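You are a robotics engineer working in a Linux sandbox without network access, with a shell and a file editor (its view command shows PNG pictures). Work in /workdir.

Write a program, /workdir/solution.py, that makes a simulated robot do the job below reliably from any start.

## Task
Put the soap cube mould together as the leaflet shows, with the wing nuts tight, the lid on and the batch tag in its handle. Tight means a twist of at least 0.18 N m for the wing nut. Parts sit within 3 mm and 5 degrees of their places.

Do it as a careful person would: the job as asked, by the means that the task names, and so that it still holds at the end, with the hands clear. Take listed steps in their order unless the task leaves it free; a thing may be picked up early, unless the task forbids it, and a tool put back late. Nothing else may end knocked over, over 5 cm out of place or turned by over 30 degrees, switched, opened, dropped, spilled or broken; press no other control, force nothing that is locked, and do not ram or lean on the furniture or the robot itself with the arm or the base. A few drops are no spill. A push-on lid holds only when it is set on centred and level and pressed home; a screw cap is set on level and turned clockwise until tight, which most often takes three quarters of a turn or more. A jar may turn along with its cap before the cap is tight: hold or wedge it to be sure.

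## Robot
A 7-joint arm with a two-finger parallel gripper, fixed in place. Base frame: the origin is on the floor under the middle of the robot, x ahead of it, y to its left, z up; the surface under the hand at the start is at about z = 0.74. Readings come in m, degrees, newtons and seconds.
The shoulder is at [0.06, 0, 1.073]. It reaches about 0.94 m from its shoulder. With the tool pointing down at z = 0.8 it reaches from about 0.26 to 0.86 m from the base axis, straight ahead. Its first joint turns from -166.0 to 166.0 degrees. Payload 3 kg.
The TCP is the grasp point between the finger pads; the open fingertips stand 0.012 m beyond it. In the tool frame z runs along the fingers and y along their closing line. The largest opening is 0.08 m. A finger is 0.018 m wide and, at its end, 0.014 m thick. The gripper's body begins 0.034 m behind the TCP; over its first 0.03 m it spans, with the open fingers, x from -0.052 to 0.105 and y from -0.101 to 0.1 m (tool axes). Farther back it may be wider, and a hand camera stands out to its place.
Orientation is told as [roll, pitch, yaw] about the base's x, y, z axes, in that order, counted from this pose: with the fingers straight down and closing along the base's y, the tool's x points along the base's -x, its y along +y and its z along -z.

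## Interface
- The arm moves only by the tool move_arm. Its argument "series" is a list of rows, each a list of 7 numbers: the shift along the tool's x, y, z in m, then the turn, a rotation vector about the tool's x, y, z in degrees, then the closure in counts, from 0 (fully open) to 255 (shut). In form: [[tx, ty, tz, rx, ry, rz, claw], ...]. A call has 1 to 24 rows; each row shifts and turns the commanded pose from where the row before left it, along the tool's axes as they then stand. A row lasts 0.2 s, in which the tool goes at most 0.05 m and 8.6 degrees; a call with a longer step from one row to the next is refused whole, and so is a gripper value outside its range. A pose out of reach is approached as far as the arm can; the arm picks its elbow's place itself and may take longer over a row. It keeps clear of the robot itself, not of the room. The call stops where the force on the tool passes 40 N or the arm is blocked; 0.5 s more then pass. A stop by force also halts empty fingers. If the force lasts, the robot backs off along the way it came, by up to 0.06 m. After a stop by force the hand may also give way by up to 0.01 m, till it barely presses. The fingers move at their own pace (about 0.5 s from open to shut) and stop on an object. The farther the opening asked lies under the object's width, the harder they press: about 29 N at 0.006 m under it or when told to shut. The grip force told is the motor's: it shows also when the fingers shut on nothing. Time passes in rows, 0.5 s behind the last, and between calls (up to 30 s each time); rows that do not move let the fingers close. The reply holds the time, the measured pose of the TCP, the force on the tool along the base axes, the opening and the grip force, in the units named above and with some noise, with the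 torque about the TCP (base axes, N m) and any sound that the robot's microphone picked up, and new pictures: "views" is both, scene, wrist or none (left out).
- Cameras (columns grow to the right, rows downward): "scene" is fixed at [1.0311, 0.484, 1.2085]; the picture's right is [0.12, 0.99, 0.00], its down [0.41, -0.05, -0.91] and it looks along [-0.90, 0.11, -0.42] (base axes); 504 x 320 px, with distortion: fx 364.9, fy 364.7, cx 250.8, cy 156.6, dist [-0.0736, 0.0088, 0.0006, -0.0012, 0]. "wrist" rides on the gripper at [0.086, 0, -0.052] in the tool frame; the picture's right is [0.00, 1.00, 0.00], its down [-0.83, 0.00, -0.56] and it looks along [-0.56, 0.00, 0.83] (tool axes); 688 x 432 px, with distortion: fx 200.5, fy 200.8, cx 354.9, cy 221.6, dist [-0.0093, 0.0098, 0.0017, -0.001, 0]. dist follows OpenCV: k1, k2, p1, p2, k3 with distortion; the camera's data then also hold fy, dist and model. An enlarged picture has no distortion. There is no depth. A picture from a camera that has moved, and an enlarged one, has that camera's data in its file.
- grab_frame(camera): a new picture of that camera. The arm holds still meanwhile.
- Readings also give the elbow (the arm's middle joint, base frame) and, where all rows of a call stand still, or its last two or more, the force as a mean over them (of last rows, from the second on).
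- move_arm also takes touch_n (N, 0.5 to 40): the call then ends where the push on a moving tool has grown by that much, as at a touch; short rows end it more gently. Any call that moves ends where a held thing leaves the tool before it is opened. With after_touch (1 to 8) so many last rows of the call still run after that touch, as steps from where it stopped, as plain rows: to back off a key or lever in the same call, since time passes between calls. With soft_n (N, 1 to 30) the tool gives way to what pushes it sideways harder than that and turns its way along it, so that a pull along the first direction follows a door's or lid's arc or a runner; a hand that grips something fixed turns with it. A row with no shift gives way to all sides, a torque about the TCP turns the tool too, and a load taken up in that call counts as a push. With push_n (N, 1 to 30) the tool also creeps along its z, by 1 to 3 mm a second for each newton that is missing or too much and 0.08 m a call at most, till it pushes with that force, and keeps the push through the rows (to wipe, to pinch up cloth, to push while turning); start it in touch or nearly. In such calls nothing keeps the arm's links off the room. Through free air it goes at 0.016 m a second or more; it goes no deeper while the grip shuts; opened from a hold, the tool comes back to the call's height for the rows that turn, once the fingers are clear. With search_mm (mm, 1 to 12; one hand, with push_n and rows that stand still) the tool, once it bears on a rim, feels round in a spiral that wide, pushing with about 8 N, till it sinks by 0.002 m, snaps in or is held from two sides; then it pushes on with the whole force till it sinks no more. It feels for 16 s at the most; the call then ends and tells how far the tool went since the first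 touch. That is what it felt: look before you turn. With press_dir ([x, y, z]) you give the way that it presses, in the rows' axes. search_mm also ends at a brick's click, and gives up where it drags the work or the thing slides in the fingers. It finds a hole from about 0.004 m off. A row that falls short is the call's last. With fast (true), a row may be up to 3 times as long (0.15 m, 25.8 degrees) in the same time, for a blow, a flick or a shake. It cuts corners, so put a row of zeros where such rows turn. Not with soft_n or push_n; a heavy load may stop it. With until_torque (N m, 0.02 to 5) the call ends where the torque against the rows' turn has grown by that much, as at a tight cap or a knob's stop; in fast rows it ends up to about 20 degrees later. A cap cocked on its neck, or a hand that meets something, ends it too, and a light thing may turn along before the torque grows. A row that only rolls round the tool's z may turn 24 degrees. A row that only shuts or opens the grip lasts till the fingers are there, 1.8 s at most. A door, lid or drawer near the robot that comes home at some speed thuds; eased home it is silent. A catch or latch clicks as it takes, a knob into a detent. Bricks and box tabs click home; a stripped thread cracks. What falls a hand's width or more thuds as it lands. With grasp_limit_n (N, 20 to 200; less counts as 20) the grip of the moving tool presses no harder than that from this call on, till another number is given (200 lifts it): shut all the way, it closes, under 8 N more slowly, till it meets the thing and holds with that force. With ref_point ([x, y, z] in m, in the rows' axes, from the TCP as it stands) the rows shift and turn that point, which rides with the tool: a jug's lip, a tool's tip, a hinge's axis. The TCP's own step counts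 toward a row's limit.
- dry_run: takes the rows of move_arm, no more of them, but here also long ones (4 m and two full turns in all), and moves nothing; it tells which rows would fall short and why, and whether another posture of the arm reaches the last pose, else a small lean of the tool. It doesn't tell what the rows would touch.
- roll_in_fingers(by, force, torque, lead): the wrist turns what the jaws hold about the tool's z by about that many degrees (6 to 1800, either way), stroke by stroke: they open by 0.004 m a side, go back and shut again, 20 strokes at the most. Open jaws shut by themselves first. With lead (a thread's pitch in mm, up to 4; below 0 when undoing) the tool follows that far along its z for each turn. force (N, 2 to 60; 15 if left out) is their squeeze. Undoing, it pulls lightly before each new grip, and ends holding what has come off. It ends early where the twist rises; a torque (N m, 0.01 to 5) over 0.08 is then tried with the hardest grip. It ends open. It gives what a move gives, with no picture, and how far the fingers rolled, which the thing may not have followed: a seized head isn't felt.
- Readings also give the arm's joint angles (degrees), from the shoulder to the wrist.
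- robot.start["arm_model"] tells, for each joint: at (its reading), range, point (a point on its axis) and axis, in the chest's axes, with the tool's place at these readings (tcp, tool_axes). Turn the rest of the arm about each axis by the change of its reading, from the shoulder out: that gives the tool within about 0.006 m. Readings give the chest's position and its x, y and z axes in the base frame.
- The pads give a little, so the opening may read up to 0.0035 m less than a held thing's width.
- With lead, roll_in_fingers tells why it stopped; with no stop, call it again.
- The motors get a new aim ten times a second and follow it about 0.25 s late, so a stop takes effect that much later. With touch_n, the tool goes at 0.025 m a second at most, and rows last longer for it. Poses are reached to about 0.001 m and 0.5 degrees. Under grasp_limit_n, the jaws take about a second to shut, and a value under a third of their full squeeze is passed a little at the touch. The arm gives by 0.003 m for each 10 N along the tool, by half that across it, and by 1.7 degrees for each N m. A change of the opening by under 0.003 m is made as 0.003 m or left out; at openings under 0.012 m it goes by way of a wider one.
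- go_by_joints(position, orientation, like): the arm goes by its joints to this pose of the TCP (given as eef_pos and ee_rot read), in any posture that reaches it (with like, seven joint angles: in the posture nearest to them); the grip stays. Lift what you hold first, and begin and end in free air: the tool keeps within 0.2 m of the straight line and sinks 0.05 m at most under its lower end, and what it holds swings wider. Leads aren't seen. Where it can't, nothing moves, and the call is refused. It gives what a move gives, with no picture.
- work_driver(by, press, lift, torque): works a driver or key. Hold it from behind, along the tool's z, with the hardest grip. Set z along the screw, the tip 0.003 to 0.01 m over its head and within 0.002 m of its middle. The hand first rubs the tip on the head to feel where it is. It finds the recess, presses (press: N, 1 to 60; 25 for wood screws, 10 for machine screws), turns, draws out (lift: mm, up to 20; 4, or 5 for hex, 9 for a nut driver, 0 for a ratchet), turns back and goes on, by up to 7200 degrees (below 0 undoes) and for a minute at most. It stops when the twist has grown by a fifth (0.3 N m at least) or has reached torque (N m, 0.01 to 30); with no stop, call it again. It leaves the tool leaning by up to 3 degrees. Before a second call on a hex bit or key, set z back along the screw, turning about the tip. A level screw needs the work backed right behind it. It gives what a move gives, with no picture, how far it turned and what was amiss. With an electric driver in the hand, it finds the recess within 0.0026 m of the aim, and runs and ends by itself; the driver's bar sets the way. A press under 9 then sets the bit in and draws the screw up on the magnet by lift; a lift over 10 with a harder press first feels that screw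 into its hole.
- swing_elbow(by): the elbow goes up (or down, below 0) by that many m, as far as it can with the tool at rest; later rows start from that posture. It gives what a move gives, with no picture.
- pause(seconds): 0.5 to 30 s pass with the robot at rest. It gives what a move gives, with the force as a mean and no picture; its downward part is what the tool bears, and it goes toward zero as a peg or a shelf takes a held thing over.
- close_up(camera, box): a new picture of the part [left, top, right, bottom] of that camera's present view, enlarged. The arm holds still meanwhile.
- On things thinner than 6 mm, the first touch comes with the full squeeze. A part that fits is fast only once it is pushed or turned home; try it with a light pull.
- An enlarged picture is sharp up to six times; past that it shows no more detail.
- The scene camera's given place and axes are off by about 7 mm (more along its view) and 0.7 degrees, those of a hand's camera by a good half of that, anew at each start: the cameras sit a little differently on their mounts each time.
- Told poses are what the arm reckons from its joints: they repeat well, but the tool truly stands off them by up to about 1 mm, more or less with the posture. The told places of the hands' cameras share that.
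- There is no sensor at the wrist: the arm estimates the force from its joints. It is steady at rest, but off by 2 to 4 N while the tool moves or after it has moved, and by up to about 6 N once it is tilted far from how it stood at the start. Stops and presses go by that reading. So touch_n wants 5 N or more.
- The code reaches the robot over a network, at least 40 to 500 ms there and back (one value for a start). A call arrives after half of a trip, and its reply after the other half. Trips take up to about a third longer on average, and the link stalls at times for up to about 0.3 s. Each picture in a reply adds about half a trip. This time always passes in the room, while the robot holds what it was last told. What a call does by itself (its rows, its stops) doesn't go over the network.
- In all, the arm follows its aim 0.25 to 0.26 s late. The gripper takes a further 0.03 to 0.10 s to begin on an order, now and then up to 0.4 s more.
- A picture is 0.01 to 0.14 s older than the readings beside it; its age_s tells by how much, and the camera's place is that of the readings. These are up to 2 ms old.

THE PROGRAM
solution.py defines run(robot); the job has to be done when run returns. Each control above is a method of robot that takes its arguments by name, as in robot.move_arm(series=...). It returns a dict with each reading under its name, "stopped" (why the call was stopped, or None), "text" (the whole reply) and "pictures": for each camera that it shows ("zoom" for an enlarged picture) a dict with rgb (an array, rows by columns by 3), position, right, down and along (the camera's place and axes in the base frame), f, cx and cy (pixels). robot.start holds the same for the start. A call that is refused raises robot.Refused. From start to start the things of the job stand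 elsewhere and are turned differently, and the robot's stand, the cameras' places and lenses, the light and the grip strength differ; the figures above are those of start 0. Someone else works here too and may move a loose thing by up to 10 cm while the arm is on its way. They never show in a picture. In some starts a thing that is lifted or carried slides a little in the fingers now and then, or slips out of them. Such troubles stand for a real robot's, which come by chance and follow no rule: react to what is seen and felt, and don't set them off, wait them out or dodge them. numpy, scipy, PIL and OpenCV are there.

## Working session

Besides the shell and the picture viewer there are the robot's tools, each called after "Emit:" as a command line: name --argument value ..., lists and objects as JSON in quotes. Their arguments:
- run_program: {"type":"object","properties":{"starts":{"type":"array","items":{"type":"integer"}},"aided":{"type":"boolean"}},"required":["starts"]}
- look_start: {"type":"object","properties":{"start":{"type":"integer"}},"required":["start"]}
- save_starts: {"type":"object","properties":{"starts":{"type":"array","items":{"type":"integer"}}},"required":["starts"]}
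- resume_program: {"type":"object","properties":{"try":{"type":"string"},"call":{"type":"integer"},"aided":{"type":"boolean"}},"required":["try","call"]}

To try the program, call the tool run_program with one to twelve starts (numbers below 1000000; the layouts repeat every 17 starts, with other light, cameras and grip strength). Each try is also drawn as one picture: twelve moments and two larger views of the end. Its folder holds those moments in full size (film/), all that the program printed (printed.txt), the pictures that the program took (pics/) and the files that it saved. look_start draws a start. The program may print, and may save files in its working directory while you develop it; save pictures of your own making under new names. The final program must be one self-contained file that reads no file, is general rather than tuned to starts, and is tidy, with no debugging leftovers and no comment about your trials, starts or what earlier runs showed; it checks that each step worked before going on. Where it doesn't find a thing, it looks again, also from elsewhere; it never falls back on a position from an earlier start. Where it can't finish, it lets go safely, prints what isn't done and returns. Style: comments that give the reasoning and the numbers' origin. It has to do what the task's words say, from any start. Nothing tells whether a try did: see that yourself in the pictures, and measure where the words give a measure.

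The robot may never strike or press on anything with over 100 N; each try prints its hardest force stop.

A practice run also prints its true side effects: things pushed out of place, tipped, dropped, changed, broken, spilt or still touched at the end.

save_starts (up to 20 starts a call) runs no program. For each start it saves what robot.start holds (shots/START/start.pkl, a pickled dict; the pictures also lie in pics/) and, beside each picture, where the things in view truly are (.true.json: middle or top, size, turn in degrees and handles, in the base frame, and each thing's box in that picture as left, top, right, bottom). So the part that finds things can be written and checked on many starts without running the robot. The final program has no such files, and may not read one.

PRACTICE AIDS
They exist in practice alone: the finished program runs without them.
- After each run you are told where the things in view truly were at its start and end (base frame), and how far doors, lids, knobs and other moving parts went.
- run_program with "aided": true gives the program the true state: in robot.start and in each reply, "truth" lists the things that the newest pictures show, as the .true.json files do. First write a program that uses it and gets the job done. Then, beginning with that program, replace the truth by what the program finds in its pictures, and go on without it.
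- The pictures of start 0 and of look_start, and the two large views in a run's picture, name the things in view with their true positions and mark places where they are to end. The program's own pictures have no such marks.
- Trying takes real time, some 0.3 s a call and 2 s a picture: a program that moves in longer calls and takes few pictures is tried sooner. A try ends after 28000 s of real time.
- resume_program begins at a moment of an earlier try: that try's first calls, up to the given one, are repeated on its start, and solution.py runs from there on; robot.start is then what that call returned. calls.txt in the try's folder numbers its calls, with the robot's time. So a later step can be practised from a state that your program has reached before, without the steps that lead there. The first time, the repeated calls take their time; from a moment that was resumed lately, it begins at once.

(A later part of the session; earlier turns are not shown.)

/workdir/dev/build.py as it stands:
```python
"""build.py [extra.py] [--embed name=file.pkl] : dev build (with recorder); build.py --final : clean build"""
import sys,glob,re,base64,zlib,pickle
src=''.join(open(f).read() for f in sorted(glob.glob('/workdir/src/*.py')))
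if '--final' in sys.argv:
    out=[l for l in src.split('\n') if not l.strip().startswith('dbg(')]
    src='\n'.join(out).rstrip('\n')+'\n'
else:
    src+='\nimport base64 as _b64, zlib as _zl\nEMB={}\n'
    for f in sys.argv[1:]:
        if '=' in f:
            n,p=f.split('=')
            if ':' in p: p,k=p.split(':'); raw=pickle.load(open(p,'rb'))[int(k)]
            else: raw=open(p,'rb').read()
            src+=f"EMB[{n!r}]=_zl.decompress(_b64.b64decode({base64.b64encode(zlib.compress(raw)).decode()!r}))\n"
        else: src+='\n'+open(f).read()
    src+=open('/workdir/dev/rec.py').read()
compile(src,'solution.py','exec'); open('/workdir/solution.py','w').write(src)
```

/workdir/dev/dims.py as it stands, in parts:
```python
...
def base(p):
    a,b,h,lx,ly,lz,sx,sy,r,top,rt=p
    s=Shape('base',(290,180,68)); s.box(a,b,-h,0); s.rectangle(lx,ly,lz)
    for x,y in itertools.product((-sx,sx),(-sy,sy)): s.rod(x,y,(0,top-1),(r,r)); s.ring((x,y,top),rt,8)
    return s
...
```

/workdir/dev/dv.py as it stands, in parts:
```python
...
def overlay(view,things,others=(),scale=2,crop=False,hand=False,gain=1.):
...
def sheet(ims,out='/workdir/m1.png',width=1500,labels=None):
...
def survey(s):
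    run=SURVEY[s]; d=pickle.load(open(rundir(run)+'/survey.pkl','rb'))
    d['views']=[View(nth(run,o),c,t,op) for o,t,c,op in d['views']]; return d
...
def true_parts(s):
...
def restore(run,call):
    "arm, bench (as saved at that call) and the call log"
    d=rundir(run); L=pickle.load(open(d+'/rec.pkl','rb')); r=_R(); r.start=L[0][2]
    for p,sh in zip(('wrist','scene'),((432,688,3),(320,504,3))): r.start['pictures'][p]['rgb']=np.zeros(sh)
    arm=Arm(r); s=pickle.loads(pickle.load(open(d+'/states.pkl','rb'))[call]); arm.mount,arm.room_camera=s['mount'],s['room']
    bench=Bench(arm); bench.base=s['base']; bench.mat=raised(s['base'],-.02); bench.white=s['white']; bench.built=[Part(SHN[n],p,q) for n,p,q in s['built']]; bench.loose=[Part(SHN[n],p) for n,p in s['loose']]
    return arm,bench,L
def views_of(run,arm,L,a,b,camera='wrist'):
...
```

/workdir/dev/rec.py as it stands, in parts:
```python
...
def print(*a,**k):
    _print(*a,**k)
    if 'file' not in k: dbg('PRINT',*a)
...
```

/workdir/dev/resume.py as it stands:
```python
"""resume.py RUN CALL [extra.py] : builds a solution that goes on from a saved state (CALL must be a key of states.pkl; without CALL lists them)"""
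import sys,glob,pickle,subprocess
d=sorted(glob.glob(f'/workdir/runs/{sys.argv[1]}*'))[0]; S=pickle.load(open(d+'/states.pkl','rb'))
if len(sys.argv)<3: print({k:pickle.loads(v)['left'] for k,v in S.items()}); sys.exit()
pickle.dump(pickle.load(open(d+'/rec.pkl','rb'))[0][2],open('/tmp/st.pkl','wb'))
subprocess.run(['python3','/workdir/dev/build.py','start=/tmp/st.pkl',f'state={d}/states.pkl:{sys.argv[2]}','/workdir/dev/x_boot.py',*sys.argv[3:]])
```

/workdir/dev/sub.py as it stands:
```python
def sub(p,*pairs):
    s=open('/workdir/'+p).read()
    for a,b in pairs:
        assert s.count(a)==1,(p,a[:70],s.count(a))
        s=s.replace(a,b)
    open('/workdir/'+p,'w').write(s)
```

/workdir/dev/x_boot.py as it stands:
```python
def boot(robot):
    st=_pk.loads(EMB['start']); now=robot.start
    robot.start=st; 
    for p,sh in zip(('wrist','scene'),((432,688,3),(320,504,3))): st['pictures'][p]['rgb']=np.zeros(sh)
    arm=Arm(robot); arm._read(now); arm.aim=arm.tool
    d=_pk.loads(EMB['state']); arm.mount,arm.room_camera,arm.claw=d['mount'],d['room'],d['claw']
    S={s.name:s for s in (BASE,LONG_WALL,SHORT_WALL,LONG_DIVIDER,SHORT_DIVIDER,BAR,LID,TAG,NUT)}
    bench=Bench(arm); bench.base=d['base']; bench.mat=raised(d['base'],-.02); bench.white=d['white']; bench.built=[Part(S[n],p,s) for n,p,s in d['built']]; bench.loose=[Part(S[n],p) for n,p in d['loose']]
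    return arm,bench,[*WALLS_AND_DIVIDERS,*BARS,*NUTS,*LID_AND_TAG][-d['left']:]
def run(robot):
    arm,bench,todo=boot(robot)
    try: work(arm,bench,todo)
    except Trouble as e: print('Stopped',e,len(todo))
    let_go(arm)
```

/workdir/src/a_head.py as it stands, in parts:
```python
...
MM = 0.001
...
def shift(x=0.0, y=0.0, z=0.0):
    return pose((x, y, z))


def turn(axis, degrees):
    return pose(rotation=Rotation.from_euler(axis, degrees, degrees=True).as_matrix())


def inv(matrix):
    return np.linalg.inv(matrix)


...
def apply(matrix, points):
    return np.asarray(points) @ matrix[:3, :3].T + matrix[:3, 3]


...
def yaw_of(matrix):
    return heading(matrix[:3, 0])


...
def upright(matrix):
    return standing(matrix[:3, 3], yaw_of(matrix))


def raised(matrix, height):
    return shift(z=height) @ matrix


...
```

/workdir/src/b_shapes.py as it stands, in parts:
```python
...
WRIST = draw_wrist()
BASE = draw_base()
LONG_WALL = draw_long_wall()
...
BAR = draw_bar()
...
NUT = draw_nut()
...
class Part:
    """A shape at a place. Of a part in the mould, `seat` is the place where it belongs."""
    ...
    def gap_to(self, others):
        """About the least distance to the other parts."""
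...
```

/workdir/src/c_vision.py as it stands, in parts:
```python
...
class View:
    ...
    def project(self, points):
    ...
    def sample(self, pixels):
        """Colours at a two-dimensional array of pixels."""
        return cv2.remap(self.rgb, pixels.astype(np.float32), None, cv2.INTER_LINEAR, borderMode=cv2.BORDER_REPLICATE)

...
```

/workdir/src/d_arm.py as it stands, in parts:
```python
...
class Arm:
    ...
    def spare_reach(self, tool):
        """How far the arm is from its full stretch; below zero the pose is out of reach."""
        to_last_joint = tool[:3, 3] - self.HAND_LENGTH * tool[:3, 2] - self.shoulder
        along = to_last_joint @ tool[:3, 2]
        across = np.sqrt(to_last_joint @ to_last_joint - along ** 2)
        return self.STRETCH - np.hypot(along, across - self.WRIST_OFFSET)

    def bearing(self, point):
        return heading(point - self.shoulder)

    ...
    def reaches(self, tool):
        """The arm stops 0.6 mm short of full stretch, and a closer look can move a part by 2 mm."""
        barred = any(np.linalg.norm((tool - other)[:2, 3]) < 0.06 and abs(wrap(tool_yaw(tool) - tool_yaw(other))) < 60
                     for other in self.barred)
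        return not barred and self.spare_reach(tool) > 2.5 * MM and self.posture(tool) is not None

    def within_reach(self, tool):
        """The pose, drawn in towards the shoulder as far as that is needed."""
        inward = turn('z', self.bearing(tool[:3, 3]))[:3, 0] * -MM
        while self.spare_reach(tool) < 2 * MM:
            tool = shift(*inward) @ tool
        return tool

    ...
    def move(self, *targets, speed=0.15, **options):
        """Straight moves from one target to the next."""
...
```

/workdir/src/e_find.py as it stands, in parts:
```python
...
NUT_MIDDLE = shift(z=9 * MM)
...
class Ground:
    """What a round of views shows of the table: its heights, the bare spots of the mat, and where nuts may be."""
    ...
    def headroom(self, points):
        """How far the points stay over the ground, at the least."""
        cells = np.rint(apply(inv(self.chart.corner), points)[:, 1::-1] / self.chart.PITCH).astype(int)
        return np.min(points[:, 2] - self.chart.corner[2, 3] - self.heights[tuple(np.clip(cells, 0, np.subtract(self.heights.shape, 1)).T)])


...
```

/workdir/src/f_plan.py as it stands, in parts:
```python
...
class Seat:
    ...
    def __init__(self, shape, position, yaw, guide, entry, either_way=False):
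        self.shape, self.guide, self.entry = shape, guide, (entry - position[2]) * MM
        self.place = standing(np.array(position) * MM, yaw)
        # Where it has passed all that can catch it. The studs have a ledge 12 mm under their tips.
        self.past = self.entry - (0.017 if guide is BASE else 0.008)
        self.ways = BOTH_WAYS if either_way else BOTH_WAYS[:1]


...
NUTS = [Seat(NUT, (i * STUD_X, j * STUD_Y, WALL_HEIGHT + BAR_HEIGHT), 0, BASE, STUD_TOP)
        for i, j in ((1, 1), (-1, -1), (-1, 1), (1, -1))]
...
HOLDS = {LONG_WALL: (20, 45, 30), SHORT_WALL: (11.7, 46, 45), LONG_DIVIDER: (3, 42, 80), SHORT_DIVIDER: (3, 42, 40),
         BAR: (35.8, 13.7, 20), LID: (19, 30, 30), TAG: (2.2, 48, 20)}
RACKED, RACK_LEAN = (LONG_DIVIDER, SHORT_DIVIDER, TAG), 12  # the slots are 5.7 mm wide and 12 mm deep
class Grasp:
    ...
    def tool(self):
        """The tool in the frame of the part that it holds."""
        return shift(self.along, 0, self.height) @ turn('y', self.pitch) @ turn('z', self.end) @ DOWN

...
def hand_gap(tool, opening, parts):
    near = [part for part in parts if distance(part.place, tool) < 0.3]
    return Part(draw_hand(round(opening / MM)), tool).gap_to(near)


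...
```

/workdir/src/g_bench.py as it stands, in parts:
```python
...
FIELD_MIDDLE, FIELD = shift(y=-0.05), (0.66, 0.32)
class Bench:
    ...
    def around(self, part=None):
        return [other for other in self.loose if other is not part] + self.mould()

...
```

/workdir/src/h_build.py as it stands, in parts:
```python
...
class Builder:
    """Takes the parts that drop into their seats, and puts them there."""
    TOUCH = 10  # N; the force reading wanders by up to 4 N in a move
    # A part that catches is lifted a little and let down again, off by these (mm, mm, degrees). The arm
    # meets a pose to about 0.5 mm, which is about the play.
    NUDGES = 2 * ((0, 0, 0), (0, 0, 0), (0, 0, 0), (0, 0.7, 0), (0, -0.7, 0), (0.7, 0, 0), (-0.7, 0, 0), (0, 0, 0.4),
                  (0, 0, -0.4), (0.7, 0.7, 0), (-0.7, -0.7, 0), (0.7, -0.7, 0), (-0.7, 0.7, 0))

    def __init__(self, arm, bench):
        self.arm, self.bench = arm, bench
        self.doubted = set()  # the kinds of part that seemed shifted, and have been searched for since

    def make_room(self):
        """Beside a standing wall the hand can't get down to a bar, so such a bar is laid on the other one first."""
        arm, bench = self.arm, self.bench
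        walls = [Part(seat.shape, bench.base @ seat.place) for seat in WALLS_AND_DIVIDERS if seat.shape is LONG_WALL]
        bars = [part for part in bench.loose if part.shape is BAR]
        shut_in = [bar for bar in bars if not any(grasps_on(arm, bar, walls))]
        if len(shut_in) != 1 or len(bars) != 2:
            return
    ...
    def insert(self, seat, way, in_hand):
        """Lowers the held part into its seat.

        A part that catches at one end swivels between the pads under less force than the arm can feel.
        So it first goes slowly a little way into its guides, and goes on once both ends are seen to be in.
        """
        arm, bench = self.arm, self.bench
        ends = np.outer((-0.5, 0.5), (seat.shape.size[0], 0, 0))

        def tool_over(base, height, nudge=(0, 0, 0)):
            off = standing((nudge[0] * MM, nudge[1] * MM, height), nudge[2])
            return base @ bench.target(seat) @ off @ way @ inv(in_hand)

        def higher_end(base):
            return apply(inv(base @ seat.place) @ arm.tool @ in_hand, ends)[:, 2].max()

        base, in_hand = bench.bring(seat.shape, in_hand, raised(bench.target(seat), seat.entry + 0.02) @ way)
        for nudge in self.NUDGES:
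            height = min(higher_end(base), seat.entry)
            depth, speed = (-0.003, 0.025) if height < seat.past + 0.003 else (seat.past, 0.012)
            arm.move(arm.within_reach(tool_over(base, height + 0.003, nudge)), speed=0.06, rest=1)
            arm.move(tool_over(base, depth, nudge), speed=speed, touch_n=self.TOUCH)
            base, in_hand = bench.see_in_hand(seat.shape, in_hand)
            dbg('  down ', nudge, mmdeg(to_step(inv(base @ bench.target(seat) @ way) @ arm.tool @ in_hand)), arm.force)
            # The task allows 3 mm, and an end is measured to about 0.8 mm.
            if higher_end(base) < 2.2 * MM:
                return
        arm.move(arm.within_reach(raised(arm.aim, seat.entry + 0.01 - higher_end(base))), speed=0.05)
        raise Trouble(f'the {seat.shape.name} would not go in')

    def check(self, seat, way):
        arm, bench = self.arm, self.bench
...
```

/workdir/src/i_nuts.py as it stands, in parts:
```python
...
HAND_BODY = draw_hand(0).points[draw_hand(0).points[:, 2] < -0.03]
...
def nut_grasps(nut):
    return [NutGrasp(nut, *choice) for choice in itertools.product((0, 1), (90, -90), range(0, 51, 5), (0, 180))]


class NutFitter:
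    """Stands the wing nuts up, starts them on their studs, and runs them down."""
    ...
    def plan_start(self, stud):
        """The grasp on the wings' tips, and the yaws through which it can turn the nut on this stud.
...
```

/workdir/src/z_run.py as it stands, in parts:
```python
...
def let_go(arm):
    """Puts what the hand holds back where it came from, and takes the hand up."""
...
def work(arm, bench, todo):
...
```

View /workdir/runs/039_start41/film.png

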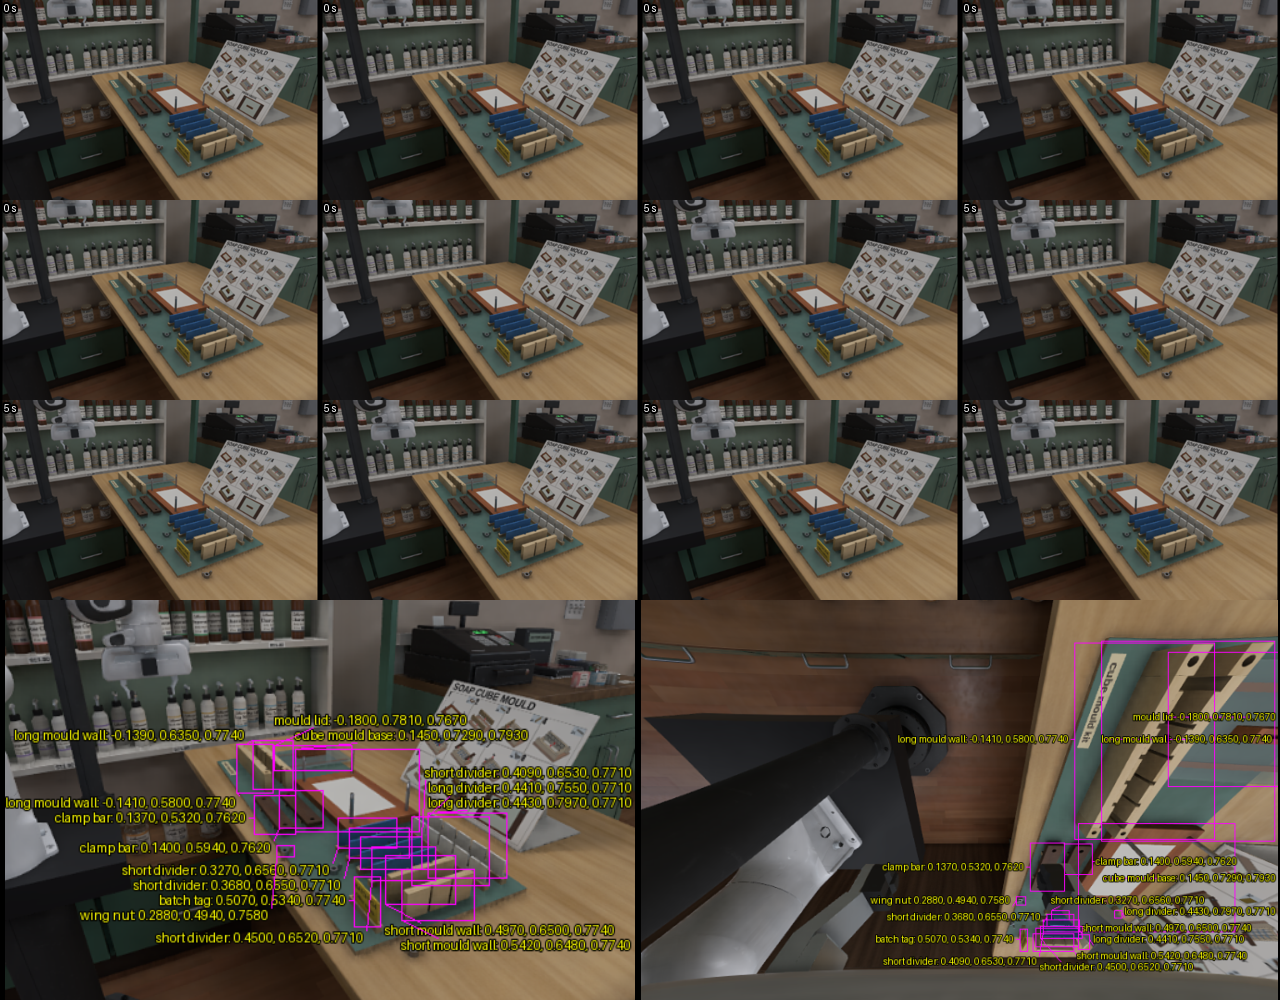

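```bash
cd /workdir
python3 - <<'E'
exec(open('/workdir/dev/sub.py').read())
sub('src/f_plan.py',
("""        # Where it has passed all that can catch it. The studs have a ledge 12 mm under their tips.
        self.past = self.entry - (0.017 if guide is BASE else 0.008)
""","""        # The studs have a ledge 12 mm under their tips. At `past` a part has passed all that can catch it.
        self.ledge = self.entry - 0.012 if shape in (LONG_WALL, BAR) else np.inf
        self.past = self.entry - (0.017 if guide is BASE else 0.008)
"""),
("BAR: (35.8, 13.7, 20)","BAR: (35.8, 15, 20)"))
sub('src/h_build.py',
("""(0, 0, -0.4), (0.7, 0.7, 0), (-0.7, -0.7, 0), (0.7, -0.7, 0), (-0.7, 0.7, 0))
""","""(0, 0, -0.4), (0.7, 0.7, 0), (-0.7, -0.7, 0), (0.7, -0.7, 0), (-0.7, 0.7, 0))
    # On the studs' ledge a part has 1.1 mm of play, twice that under it. Slid to and fro (mm along it, across it
    # and down, at 3 N a mm) it finds the way; the grip's give takes up half of such a stroke.
    ZIGZAG = ((0, 0, -1), (0, 2.5, -2), (0, -2.5, -2.5), (1.5, 2.5, -3), (1.5, -2.5, -3.5), (-1.5, 2.5, -4),
              (-1.5, -2.5, -4.5), (0, 0, -5))
"""),
("""            depth, speed = (-0.003, 0.025) if height < seat.past + 0.003 else (seat.past, 0.012)
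            arm.move(arm.within_reach(tool_over(base, height + 0.003, nudge)), speed=0.06, rest=1)
            arm.move(tool_over(base, depth, nudge), speed=speed, touch_n=self.TOUCH)
""","""            arm.move(arm.within_reach(tool_over(base, height + 0.003, nudge)), speed=0.06, rest=1)
            if height < seat.past + 0.003:
                # A stop takes effect 0.25 s late, so the last of the way is slow.
                if not arm.move(tool_over(base, 0.004, nudge), speed=0.025, touch_n=self.TOUCH):
                    arm.move(tool_over(base, -0.003, nudge), speed=0.01, touch_n=self.TOUCH)
            elif abs(height - seat.ledge) < 0.003:
                arm.move(*(tool_over(base, seat.ledge + z * MM, np.add(nudge, (x, y, 0))) for x, y, z in self.ZIGZAG),
                         speed=0.007, rest=1)
            else:
                arm.move(tool_over(base, seat.past, nudge), speed=0.012, touch_n=self.TOUCH)
"""))
E
cat > dev/x_n.py <<'E'
def run(robot):
    arm,bench,todo=boot(robot); todo=todo[:2]
    try: work(arm,bench,todo)
    except Trouble as e: print('Stopped',e,len(todo))
    let_go(arm)
E
python3 dev/resume.py 030_start36 38 dev/x_n.py
```

```text
(no output)
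```

Emit:
resume_program --try "030_start36" --call 38

```text
start 36: the program ran to its end; ended at 169 s after 88 calls; force stops 0; side effects: none; picture: runs/040_start36/film.png
truly, at the start (base frame, m): cube mould base middle [0.185, 0.721, 0.793], turned -1.0 degrees; long mould wall middle [-0.098, 0.623, 0.774], turned -1.0 degrees; short mould wall middle [0.538, 0.647, 0.774], turned -91.0 degrees; long divider middle [0.482, 0.793, 0.771], turned -1.0 degrees; clamp bar middle [0.182, 0.586, 0.762], turned 89.0 degrees; long mould wall middle [-0.143, 0.581, 0.774], turned 1.0 degrees; short mould wall middle [0.583, 0.646, 0.774], turned 89.0 degrees; long divider middle [0.481, 0.751, 0.771], turned -1.0 degrees; clamp bar middle [0.18, 0.524, 0.762], turned 89.0 degrees; short divider middle [0.368, 0.651, 0.771], turned 89.0 degrees; short divider middle [0.409, 0.65, 0.771], turned 89.0 degrees; short divider middle [0.45, 0.649, 0.771], turned 89.0 degrees; short divider middle [0.491, 0.648, 0.771], turned 89.0 degrees; mould lid middle [-0.099, 0.748, 0.767], turned -1.0 degrees; batch tag middle [0.55, 0.531, 0.774], turned -1.0 degrees; wing nut middle [0.471, 0.488, 0.758], turned -170.0 degrees
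truly, at the end (base frame, m): cube mould base middle [0.185, 0.721, 0.793], turned -1.0 degrees; long mould wall middle [0.187, 0.791, 0.794], turned -1.0 degrees; short mould wall middle [0.538, 0.647, 0.774], turned -91.0 degrees; long divider middle [0.482, 0.793, 0.771], turned -1.0 degrees; clamp bar middle [0.18, 0.524, 0.772], turned 88.0 degrees; long mould wall middle [0.183, 0.651, 0.794], turned 179.0 degrees; short mould wall middle [0.583, 0.646, 0.774], turned 89.0 degrees; long divider middle [0.481, 0.751, 0.771], turned -1.0 degrees; clamp bar middle [0.18, 0.524, 0.762], turned 88.0 degrees; short divider middle [0.368, 0.651, 0.771], turned 89.0 degrees; short divider middle [0.409, 0.65, 0.771], turned 89.0 degrees; short divider middle [0.45, 0.649, 0.771], turned 89.0 degrees; short divider middle [0.491, 0.648, 0.771], turned 89.0 degrees; mould lid middle [-0.099, 0.748, 0.767], turned -1.0 degrees; batch tag middle [0.55, 0.531, 0.774], turned -1.0 degrees; wing nut middle [0.471, 0.488, 0.758], turned -170.0 degrees
real s 146 cpu 4
```

```bash
cd /workdir && grep -v 'mould \[' runs/040_start36/dbg.txt | cut -c1-200; grep 'mould \[' runs/040_start36/dbg.txt | cut -c1-100 | awk 'NR%2==0'; tail -25 runs/030_start63/dbg.txt | cut -c1-200; python3 dev/resume.py 030_start63
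```

```text
[4|0]   part  [ 0.11  0.31  0.31  0.04 -0.03  0.  ] 0.9 0.93 117
[9|0]   lifted 35.1 [ 0.5 -0.3 -0.9] [ 0.13 -0.16 -0.01]
[14|0] ===== long wall grasp 0 0 0 yaw 179 way 0.0 t 72.3
[19|2]   part  [-0.04 -0.   -0.38 -0.11 -0.06 -0.09] 0.92 0.84 149
[24|2]   lifted 20.0 [ 0.3  0.1 -0.9] [ 0.06 -0.06 -0.19]
[33|6]   down  (0, 0, 0) [ 0.47  0.54 56.47  0.14 -0.08 -0.11] [ 0.8 -1.8  6.1]
[38|8]   down  (0, 0, 0) [-0.17  0.82 51.96  0.04 -0.08 -0.07] [ 1.6  0.5 -1. ]
[43|10]   down  (0, 0, 0) [ 0.42  1.12  0.66  0.   -0.14 -0.15] [-0.2 -3.4  5.7]
[47|11]   check [ 0.34  0.49  0.31  0.15 -0.03 -0.04]
[47|11] ===== long wall grasp 0 0 0 yaw -179 way 0.0 t 115.5
[51|13]   part  [ 0.19  0.1  -0.08 -0.09 -0.   -0.04] 0.89 0.82 150
[56|13]   lifted 20.0 [ 0.7 -1.  -2.6] [ 0.15  0.1  -0.06]
[65|17]   down  (0, 0, 0) [ 0.49 -0.29 52.84 -0.42 -1.64  0.15] [2.3 0.5 1.2]
[70|19]   down  (0, 0, 0) [-0.12 -1.27 52.14 -0.17 -0.35 -0.12] [ 0.8 -2.5 -1.7]
[72|19]    stopped: stopped in row 3: the force on the tool changed by as much as was aske [ 0.5 -0.4 -0.6] [ 0.18 -0.03 -0.03] 20.0
[74|21]   down  (0, 0, 0) [-0.58 -1.12 56.61  0.1   0.02  0.01] [ 0.5 -0.4 -0.6]
[79|23]   down  (0, 0.7, 0) [ 0.35 -0.59 51.61 -0.27 -0.09 -0.06] [ 0.6 -0.2 -2.1]
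[84|25]   down  (0, -0.7, 0) [ 0.35 -0.77  0.91 -0.08 -0.05 -0.06] [-0.2 -2.5  6.1]
[88|26]   check [ 0.39 -0.53  0.65 -0.18  0.02 -0.04]
[88|26] PRINT real s 146 cpu 4
[29|4]   mould [ 0.33 -0.05  0.15  0.02 -0.   -0.  ] 0.92 | part [-0.35 -0.21 -0.69  0.47 -0.01 -0.0
[33|6]   mould [-0.39  0.03  0.12  0.01  0.   -0.  ] 0.93 | part [-0.03 -0.04 -0.09  0.08 -0.12  0.0
[38|8]   mould [0.14 0.05 0.33 0.01 0.02 0.07] 0.92 | part [ 0.06 -0.01  0.08  0.2   0.19 -0.  ] 0.9
[43|10]   mould [ 0.01 -0.11  0.37 -0.08  0.02  0.05] 0.94 | part [-0.02  0.01 -0.12 -0.22 -0.05  0.
[61|14]   mould [-0.23 -0.17 -0.   -0.11  0.06  0.03] 0.93 | part [-0.49 -0.19  0.3   0.02  0.02  0.
[65|16]   mould [0.19 0.22 0.36 0.02 0.04 0.  ] 0.92 | part [ 0.16 -0.01 -0.23 -0.26  1.26 -0.09] 0.
[70|18]   mould [-0.13 -0.22  0.32  0.01  0.07 -0.03] 0.92 | part [ 0.   -0.    0.12 -0.04  0.44  0.
[74|20]   mould [-0.09  0.05  0.18 -0.    0.08  0.01] 0.92 | part [-0.01  0.02 -0.04  0.18  0.24 -0.
[79|22]   mould [-0.03 -0.1   0.14  0.02  0.05  0.  ] 0.92 | part [ 0.03 -0.03  0.06 -0.29 -0.21 -0.
[84|24]   mould [-0.16  0.1   0.25  0.09  0.03 -0.02] 0.93 | part [ 0.17 -0.02 -0.02 -0.09 -0.06  0.
[88|26]   mould [ 0.38 -0.37 -0.37 -0.02  0.08 -0.01] 0.92 | part [ 0.03 -0.17  0.29 -0.16 -0.06 -0.
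[767|453]   mould again [ 0.31 -0.58  0.59  0.02  0.01  0.04] [np.float64(0.83), np.float64(0.83), np.float64(0.28), np.float64(0.83), np.float64(0.21), np.float64(0.5), np.float64(0.24)]
[782|455] spots [441.  43.] [-165.  219.] [-167.  119.] [  9. 202.] [167. 120.] [-167.  237.]
[789|479]   nut [652.86 660.48 744.45] tilt 29.19 xtilt -26.72 yaw 19.4 low 740.47 0.79
[789|479] survey 5 views, missing []
[789|479] ===== nut [ 0.12 -0.07] pitch 0.0 yaws 322.96 58.96 t 1380.7
[789|479] PRINT the hand finds no room at a wing nut; looking again
[793|486]   mould again [ 0.09 -0.27  0.52  0.   -0.01 -0.03] [np.float64(0.84), np.float64(0.84), np.float64(0.28), np.float64(0.84), np.float64(0.21), np.float64(0.5), np.float64(0.24)]
[811|488] spots [441.  44.] [237. 177.] [-121.  214.] [-103.  212.] [ 51. 198.] [-433.   84.]
[818|512]   nut [652.87 660.23 744.83] tilt 28.76 xtilt -26.35 yaw 18.93 low 740.91 0.83
[818|512] survey 6 views, missing []
[818|512] ===== nut [ 0.12 -0.07] pitch 0.0 yaws 322.94 58.94 t 1435.4
[818|512] PRINT the hand finds no room at a wing nut; looking again
[822|519]   mould again [ 0.07  0.14  0.27  0.01 -0.01  0.01] [np.float64(0.83), np.float64(0.83), np.float64(0.29), np.float64(0.83), np.float64(0.2), np.float64(0.5), np.float64(0.24)]
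[837|521] spots [441.  44.] [-165.  217.] [-171.  119.] [  7. 204.] [163. 121.] [-167.  235.] [-29. 202.]
[844|545]   nut [652.36 660.29 744.12] tilt 30.24 xtilt -27.79 yaw 19.56 low 740.02 0.72
[844|545] survey 5 views, missing []
[844|545] ===== nut [ 0.12 -0.07] pitch 0.0 yaws 322.94 58.94 t 1484.4
[844|545] PRINT the hand finds no room at a wing nut; looking again
[848|552]   mould again [ 0.21  0.1   0.48  0.02 -0.03 -0.03] [np.float64(0.83), np.float64(0.83), np.float64(0.29), np.float64(0.83), np.float64(0.2), np.float64(0.5), np.float64(0.24)]
[866|554] spots [441.  44.] [234. 175.] [-118.  213.] [-100.  212.] [250. 187.]
[873|578]   nut [652.51 660.21 744.93] tilt 29.33 xtilt -26.78 yaw 19.39 low 740.93 0.8
[873|578] survey 6 views, missing []
[873|578] ===== nut [ 0.12 -0.07] pitch 0.0 yaws 322.93 58.93 t 1534.9
[873|578] PRINT Stopped: the hand finds no room at a wing nut. Not done: wing nut, lid, batch tag.
[874|578] PRINT real s 2121 cpu 246
{38: 18, 87: 17, 129: 16, 155: 15, 181: 14, 207: 13, 233: 12, 259: 11, 285: 10, 311: 9, 337: 8, 367: 7, 389: 6, 530: 5, 647: 4, 764: 3, 789: 3, 818: 3, 844: 3, 873: 3}
```

```bash
cd /workdir && python3 - <<'E'
exec(open('/workdir/dev/sub.py').read())
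sub('src/h_build.py',
("""            arm.move(arm.within_reach(tool_over(base, height + 0.003, nudge)), speed=0.06, rest=1)
            if height < seat.past + 0.003:
""","""            inside = height < seat.past + 0.003
            start = min(height + 0.003, seat.past) if inside else height + 0.003
            arm.move(arm.within_reach(tool_over(base, start, nudge)), speed=0.06, rest=1)
            if inside:
"""))
E
grep -n 'nut\|spots' runs/030_start63/dbg.txt | head -30 | cut -c1-170
cat > dev/t34.py <<'E'
exec(open('/workdir/dev/dv.py').read())
arm,bench,L=restore('030_start63',789); V=views_of('030_start63',arm,L,768,782)
bench.ground=g=Ground(V,bench.mat@FIELD_MIDDLE,FIELD,bench.white,bench.around())
nf=NutFitter(arm,bench); grasp,_,_=nf.plan_start(bench.base@NUTS[3].place)
nut=[p for p in bench.loose if p.shape is NUT][0]
for G in nut_grasps(nut):
    if G.pitch%15==0: print(G.on_hub,G.pitch,G.level,round(G.tilt),round(g.headroom(apply(G.tool,HAND_BODY))*1e3,1),round(hand_gap(G.tool,G.width+.009,bench.around(nut))*1e3,1),round(Part(WRIST,G.tool).gap_to(bench.around(nut))*1e3),arm.reaches(G.tool),round(arm.spare_reach(G.tool)*1e3))
N=views_of('030_start63',arm,L,783,789)
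h=np.clip((g.heights+.012)*1e4,0,255).astype(np.uint8)[::-1]
sheet([overlay(v,[nut],scale=1) for v in N]+[V[-1].rgb,np.dstack([h]*3)])
E
python3 dev/t34.py
```

```text
4:[38|32] survey 5 views, missing ['wing nut']
187:[389|145] ===== nut [0.12 0.07] pitch 0.0 yaws 327.87 63.87 t 521.0
188:[407|147] spots [ 440. -118.] [442.  42.] [ 334. -238.] [ 138. -218.] [-164.  218.] [240. 174.] [-188.  122.]
189:[414|171]   nut [651.58 501.22 745.38] tilt 37.82 xtilt -13.37 yaw 86.71 low 740.38 0.84
190:[422|195]   nut [652.62 660.29 744.75] tilt 29.03 xtilt -26.62 yaw 19.05 low 740.8 0.83
191:[430|219]   nut [548.23 381.24 743.28] tilt 16.3 xtilt 15.41 yaw 109.12 low 740.97 0.83
192:[438|243]   nut [355.11 404.56 749.88] tilt 0.91 xtilt -0.91 yaw 52.58 low 749.75 0.77
194:[443|244]   over nut [ 0.17 -0.22 -0.    0.   -0.    0.34] 0.76
195:[447|244]   at nut [ 0.12 -0.04  0.68  0.1  -0.1  -0.19] [0.3 0.4 0.4]
204:[470|270]   nut [340.14 689.68 836.21] tilt 0.28 xtilt 0.1 yaw 63.44 low 836.17 0.86
209:[530|294]   nut [340.11 689.62 829.92] tilt 0.26 xtilt 0.04 yaw -35.04 low 829.89 0.87
210:[530|294] ===== nut [-0.12 -0.07] pitch 0.0 yaws 346.78 82.78 t 822.4
211:[530|294]   right nut 31.81 tilt 5.59 leans 5 0 swing 0 [467.31 409.47 749.18]
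212:[534|295]   over nut [-0.04 -0.34  0.    0.    0.   -0.04] 0.83
213:[538|295]   at nut [ 0.28 -0.01 -1.1   0.09  0.    0.08] [0.5 0.8 1.7]
217:[555|319]   nut [466.25 412.71 749.74] tilt 0.36 xtilt 0.33 yaw -70.91 low 749.69 0.79
218:[560|320]   over nut [-0.15  0.25  0.   -0.   -0.   -0.19] 0.83
219:[564|320]   at nut [-0.24 -0.26 -0.46 -0.1   0.   -0.1 ] [0.7 1.9 0.1]
228:[587|346]   nut [ 90.62 550.59 836.37] tilt 0.47 xtilt 0.37 yaw 82.44 low 836.3 0.87
233:[647|370]   nut [ 90.57 550.2  830.03] tilt 0.09 xtilt 0.07 yaw -17.26 low 830.01 0.79
234:[647|370] ===== nut [-0.12  0.07] pitch 0.0 yaws 347.4 83.4 t 1080.3
235:[647|370]   right nut 32.15 tilt -36.46 leans 0 -35 swing 0 [611.43 569.37 749.18]
236:[651|371]   over nut [-0.36 -0.53  0.   -0.   -0.   -0.07] 0.84
237:[655|371]   at nut [ 0.02  0.08  0.24  0.2  -0.1   0.04] [0.7 1.1 0.4]
241:[672|395]   nut [611.85 565.73 750.15] tilt 0.26 xtilt -0.06 yaw -101.33 low 750.11 0.81
242:[677|396]   over nut [ 0.24 -0.27 -0.    0.    0.   -0.35] 0.69
243:[681|396]   at nut [ 0.03  0.06 -0.45 -0.1   0.1  -0.28] [0.1 2.  0.5]
252:[704|422]   nut [ 91.2  690.42 836.01] tilt 0.77 xtilt 0.65 yaw 83.38 low 835.89 0.88
257:[764|446]   nut [ 91.13 690.24 829.65] tilt 0.34 xtilt 0.34 yaw -19.57 low 829.6 0.77
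258:[764|446] ===== nut [ 0.12 -0.07] pitch 0.0 yaws 323.01 59.01 t 1331.5
0 0 True -14 29.7 83.7 108 False -91
0 0 True -14 29.7 127.6 108 False -91
0 15 True -14 25.1 85.0 144 False -117
0 15 True -14 15.7 121.6 144 False -117
0 30 True -14 11.7 96.3 130 False -148
0 30 True -14 -0.8 121.4 130 False -148
0 45 True -14 -6.3 122.7 123 False -181
0 45 True -14 -28.9 122.7 123 False -181
0 0 True 14 29.7 127.6 108 False -91
0 0 True 14 29.7 83.7 108 False -91
0 15 True 14 36.0 116.4 76 False -70
0 15 True 14 20.2 71.4 76 False -70
0 30 True 14 29.7 94.4 52 False -55
0 30 True 14 -7.0 62.7 52 False -55
0 45 True 14 14.7 63.5 26 False -47
0 45 True 14 -34.1 62.7 26 False -47
1 0 True -28 28.2 95.7 110 False -90
1 0 True -28 28.2 95.7 110 False -90
1 15 True -28 23.6 93.0 101 False -52
1 15 True -28 5.8 93.0 101 False -52
1 30 True -28 10.2 88.0 51 False -25
1 30 True -28 -22.4 88.0 51 False -25
1 45 True -28 -7.7 88.0 21 False -7
1 45 True -28 -50.2 88.0 21 False -7
1 0 True 28 28.2 95.7 110 False -90
1 0 True 28 28.2 95.7 110 False -90
1 15 True 28 34.5 94.5 119 False -134
1 15 True 28 26.8 94.5 119 False -134
1 30 True 28 31.2 96.9 128 False -183
1 30 True 28 -1.4 96.9 128 False -183
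1 45 True 28 13.3 96.9 139 False -235
1 45 True 28 -29.2 96.9 139 False -235
```

View /workdir/m1.png

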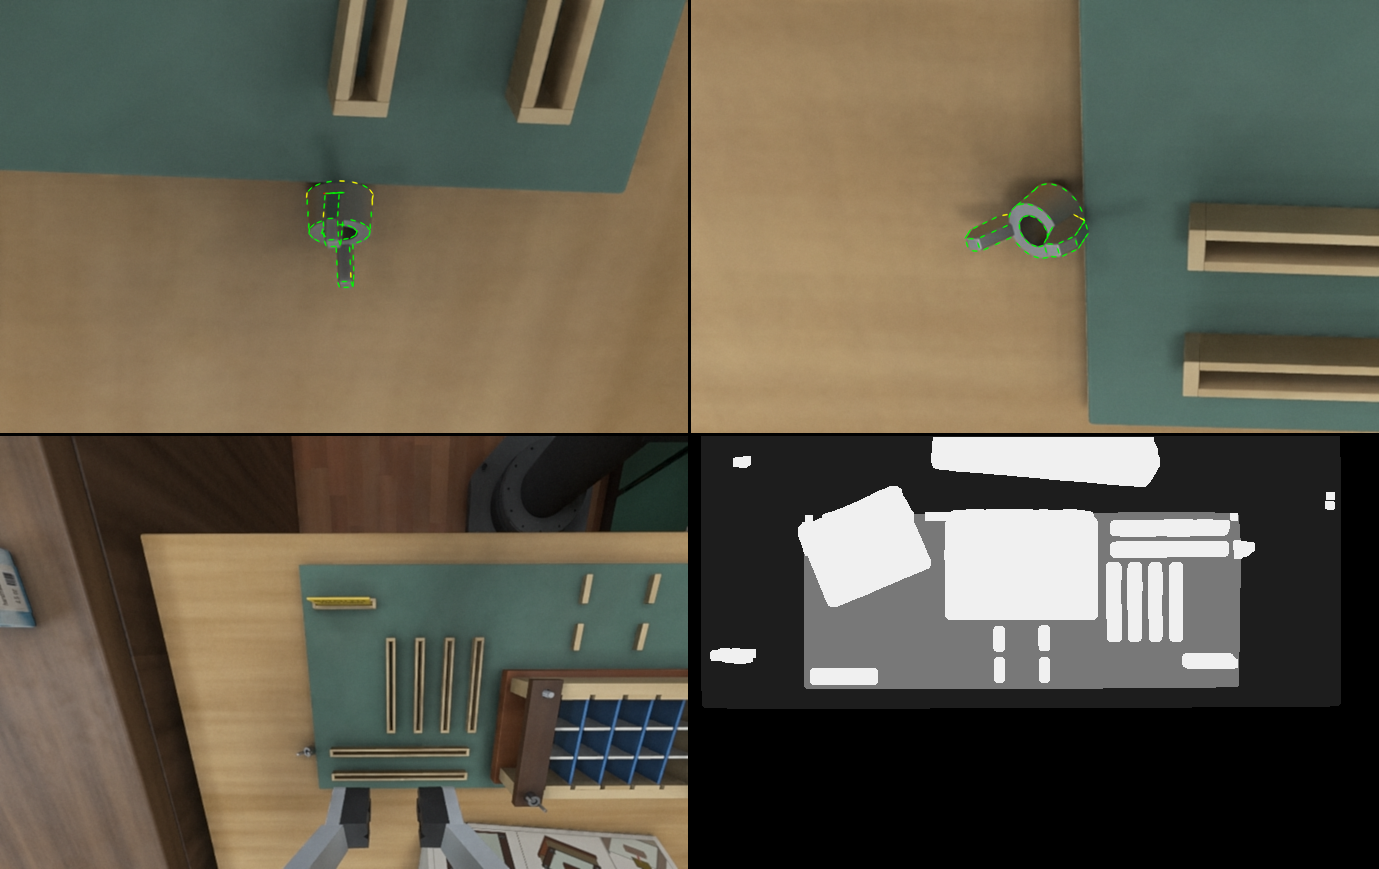

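```bash
cd /workdir && cat > dev/t35.py <<'E'
exec(open('/workdir/dev/dv.py').read())
for s in range(17):
    d=survey(s); base=d['base']; V=d['views'][-8:-3]; mat=raised(upright(base),-.02)
    liner=apply(base,np.outer(np.linspace(-.08,.08,21),(1,0,0))); v=V[2]; white=np.median(v.sample(v.project(liner)[None]),axis=(0,1))
    g=Ground(V,mat@FIELD_MIDDLE,FIELD,white,true_parts(s)+[Part(BASE,base)])
    print(s,(base[:2,3]*1e3).round(),round(yaw_of(base)),*[f'({apply(inv(base),p)[0]*1e3:.0f},{apply(inv(base),p)[1]*1e3:.0f}) r{np.linalg.norm(p[:2]-(.06,0))*1e3:.0f}' for p in g.spots[:4]])
E
python3 dev/t35.py; for r in runs/030_start*; do echo $r; grep -h '  mount' $r/dbg.txt | cut -c1-120; done
```

```text
0 [166. 669.] 0 (132,-248) r484 (248,-174) r609 (208,-192) r571 (238,94) r837
1 [160. 622.] 0 (204,-238) r490 (384,-228) r624 (292,-210) r569 (84,182) r825
2 [185. 721.] -1 (152,148) r910 (196,-244) r567 (146,-138) r638 (310,-154) r706
3 [116. 678.] -1 (132,-244) r468 (338,-224) r592 (384,-248) r605 (-68,184) r864
4 [117. 616.] -1 (-270,172) r820 (190,46) r704 (242,92) r765 (242,-200) r507
5 [143. 619.] 1 (174,-248) r455 (402,46) r827 (332,-156) r627 (4,190) r813
6 [165. 720.] 0 (276,-228) r622 (204,-218) r589 (166,-162) r620 (410,102) r970
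7 [145. 729.] -2 (460,-154) r775 (300,-232) r614 (246,-174) r635 (-88,208) r940
8 [100. 706.] 0 (454,-58) r815 (134,-224) r512 (190,-224) r534 (-94,176) r883
9 [412. 600.] -45 (258,-232) r449 (212,-226) r449 (402,46) r755 (460,-120) r623
10 [154. 721.] 0 (342,-222) r663 (418,-226) r713 (154,-230) r550 (148,228) r980
11 [201. 615.] 0 (216,-230) r527 (308,-230) r594 (144,-228) r482 (-34,148) r770
12 [216. 620.] 0 (442,42) r892 (334,-238) r621 (-164,220) r840 (240,176) r889
13 [165. 720.] 0 (236,-176) r642 (122,-200) r567 (298,-200) r658 (410,102) r970
14 [165. 720.] 0 (154,-238) r547 (350,-228) r670 (194,-176) r621 (412,102) r971
15 [106. 630.] 0 (344,-246) r547 (292,160) r859 (190,48) r718 (242,94) r779
16 [214. 670.] 0 (310,-238) r634 (276,-226) r618 (440,-174) r774 (258,232) r992
runs/030_start36
[22|12]   mount [ 0.29  0.09  1.96 -0.12  0.3   0.1 ] base [184.95 720.41 769.45] tilt 0.08 rms 0.37 1.21
runs/030_start37
[24|12]   mount [ 5.6  -4.5  -6.36 -0.2  -0.06  0.22] base [115.49 677.63 768.28] tilt 0.07 rms 0.47 1.59
runs/030_start39
[22|12]   mount [ 3.06  0.42 -1.3  -0.04  0.25  0.12] base [142.76 618.24 767.77] tilt 0.02 rms 0.46 1.48
runs/030_start41
runs/030_start44
[22|12]   mount [ 2.21 -0.42 -1.91 -0.06 -0.06 -0.35] base [154.82 720.84 768.95] tilt 0.1 rms 0.3 0.89
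runs/030_start55
[21|12]   mount [ 2.98 -0.04  3.23  0.15  0.03  0.39] base [117.95 615.64 769.38] tilt 0.07 rms 0.37 1.05
runs/030_start63
[22|12]   mount [ 0.45 -4.22 -4.28 -0.46  0.26  0.24] base [215.46 619.65 769.18] tilt 0.16 rms 0.49 1.14
runs/030_start66
[22|12]   mount [ 1.62 -6.33 -1.92 -0.22 -0.18  0.17] base [106.78 630.47 768.88] tilt 0.04 rms 0.36 1.58
```

```bash
cd /workdir && cat > dev/t34.py <<'E'
exec(open('/workdir/dev/dv.py').read())
arm,bench,L=restore('030_start63',789); V=views_of('030_start63',arm,L,768,782)
bench.ground=g=Ground(V,bench.mat@FIELD_MIDDLE,FIELD,bench.white,bench.around())
nut=[p for p in bench.loose if p.shape is NUT][0]; mid=apply(nut.place,NUT_MIDDLE[:3,3]); print(mid*1e3,arm.shoulder*1e3,arm.bearing(mid))
for skew in (0,15,30):
  for G in nut_grasps(nut):
    if G.on_hub and G.tilt<0 and G.pitch in (35,40,45) and G.tool[2,0]>0:
        out=[]
        for back in (0,.004,.008,.012):
            T=shift(*mid)@turn('z',skew)@shift(*-mid)@G.tool@shift(z=-back)
            q=apply(inv(T),[mid,apply(nut.place,(0,0,.006)),apply(nut.place,(-.0125,0,.015))])*1e3
            out.append(f'| sp {arm.spare_reach(T)*1e3:5.1f} head {g.headroom(apply(T,HAND_BODY))*1e3:5.1f} hub {q[1,0]:.0f},{q[1,2]:.0f} wing {q[2,0]:.0f},{q[2,2]:.0f}')
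        print(skew,G.pitch,*out)
E
python3 dev/t34.py
```

```text
[657.22 660.   752.31] [  60.      0.08 1072.7 ] 47.85519684694938
0 35 | sp -17.7 head   4.4 hub -5,8 wing -3,-8 | sp -15.2 head   7.7 hub -5,12 wing -3,-4 | sp -12.6 head  10.9 hub -5,16 wing -3,0 | sp -10.1 head  14.2 hub -5,20 wing -3,4
0 40 | sp -12.0 head  -1.6 hub -5,8 wing -1,-7 | sp  -9.2 head   1.5 hub -5,12 wing -1,-3 | sp  -6.5 head   4.5 hub -5,16 wing -1,1 | sp  -3.7 head   7.6 hub -5,20 wing -1,5
0 45 | sp  -7.5 head  -7.7 hub -5,8 wing -0,-7 | sp  -4.5 head  -4.9 hub -5,12 wing -0,-3 | sp  -1.6 head  -2.1 hub -5,16 wing -0,1 | sp   1.3 head   0.7 hub -5,20 wing -0,5
15 35 | sp  -8.6 head   4.4 hub -4,8 wing -3,-8 | sp  -5.7 head   9.6 hub -4,12 wing -3,-4 | sp  -2.8 head  12.8 hub -4,16 wing -3,0 | sp   0.1 head  16.1 hub -4,20 wing -3,4
15 40 | sp  -2.9 head  -1.6 hub -5,8 wing -2,-7 | sp   0.2 head   3.6 hub -5,12 wing -2,-3 | sp   3.4 head   6.7 hub -5,16 wing -2,1 | sp   6.5 head   9.7 hub -5,20 wing -2,5
15 45 | sp   1.0 head  -5.4 hub -5,8 wing -0,-7 | sp   4.4 head  -2.6 hub -5,12 wing -0,-3 | sp   7.8 head   0.3 hub -5,16 wing -0,1 | sp  11.1 head   7.8 hub -5,20 wing -0,5
30 35 | sp  -4.9 head  13.2 hub -4,8 wing -3,-7 | sp  -1.8 head  16.4 hub -4,12 wing -3,-3 | sp   1.2 head  19.7 hub -4,16 wing -3,1 | sp   4.3 head  23.0 hub -4,20 wing -3,5
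30 40 | sp   0.3 head   8.9 hub -4,8 wing -1,-7 | sp   3.6 head  12.0 hub -4,12 wing -1,-3 | sp   7.0 head  15.1 hub -4,16 wing -1,1 | sp  10.3 head  18.1 hub -4,20 wing -1,5
30 45 | sp   3.3 head   4.3 hub -4,8 wing -0,-7 | sp   6.9 head   7.1 hub -4,12 wing -0,-3 | sp  10.5 head   9.9 hub -4,16 wing -0,1 | sp  14.0 head  12.7 hub -4,20 wing -0,5
```

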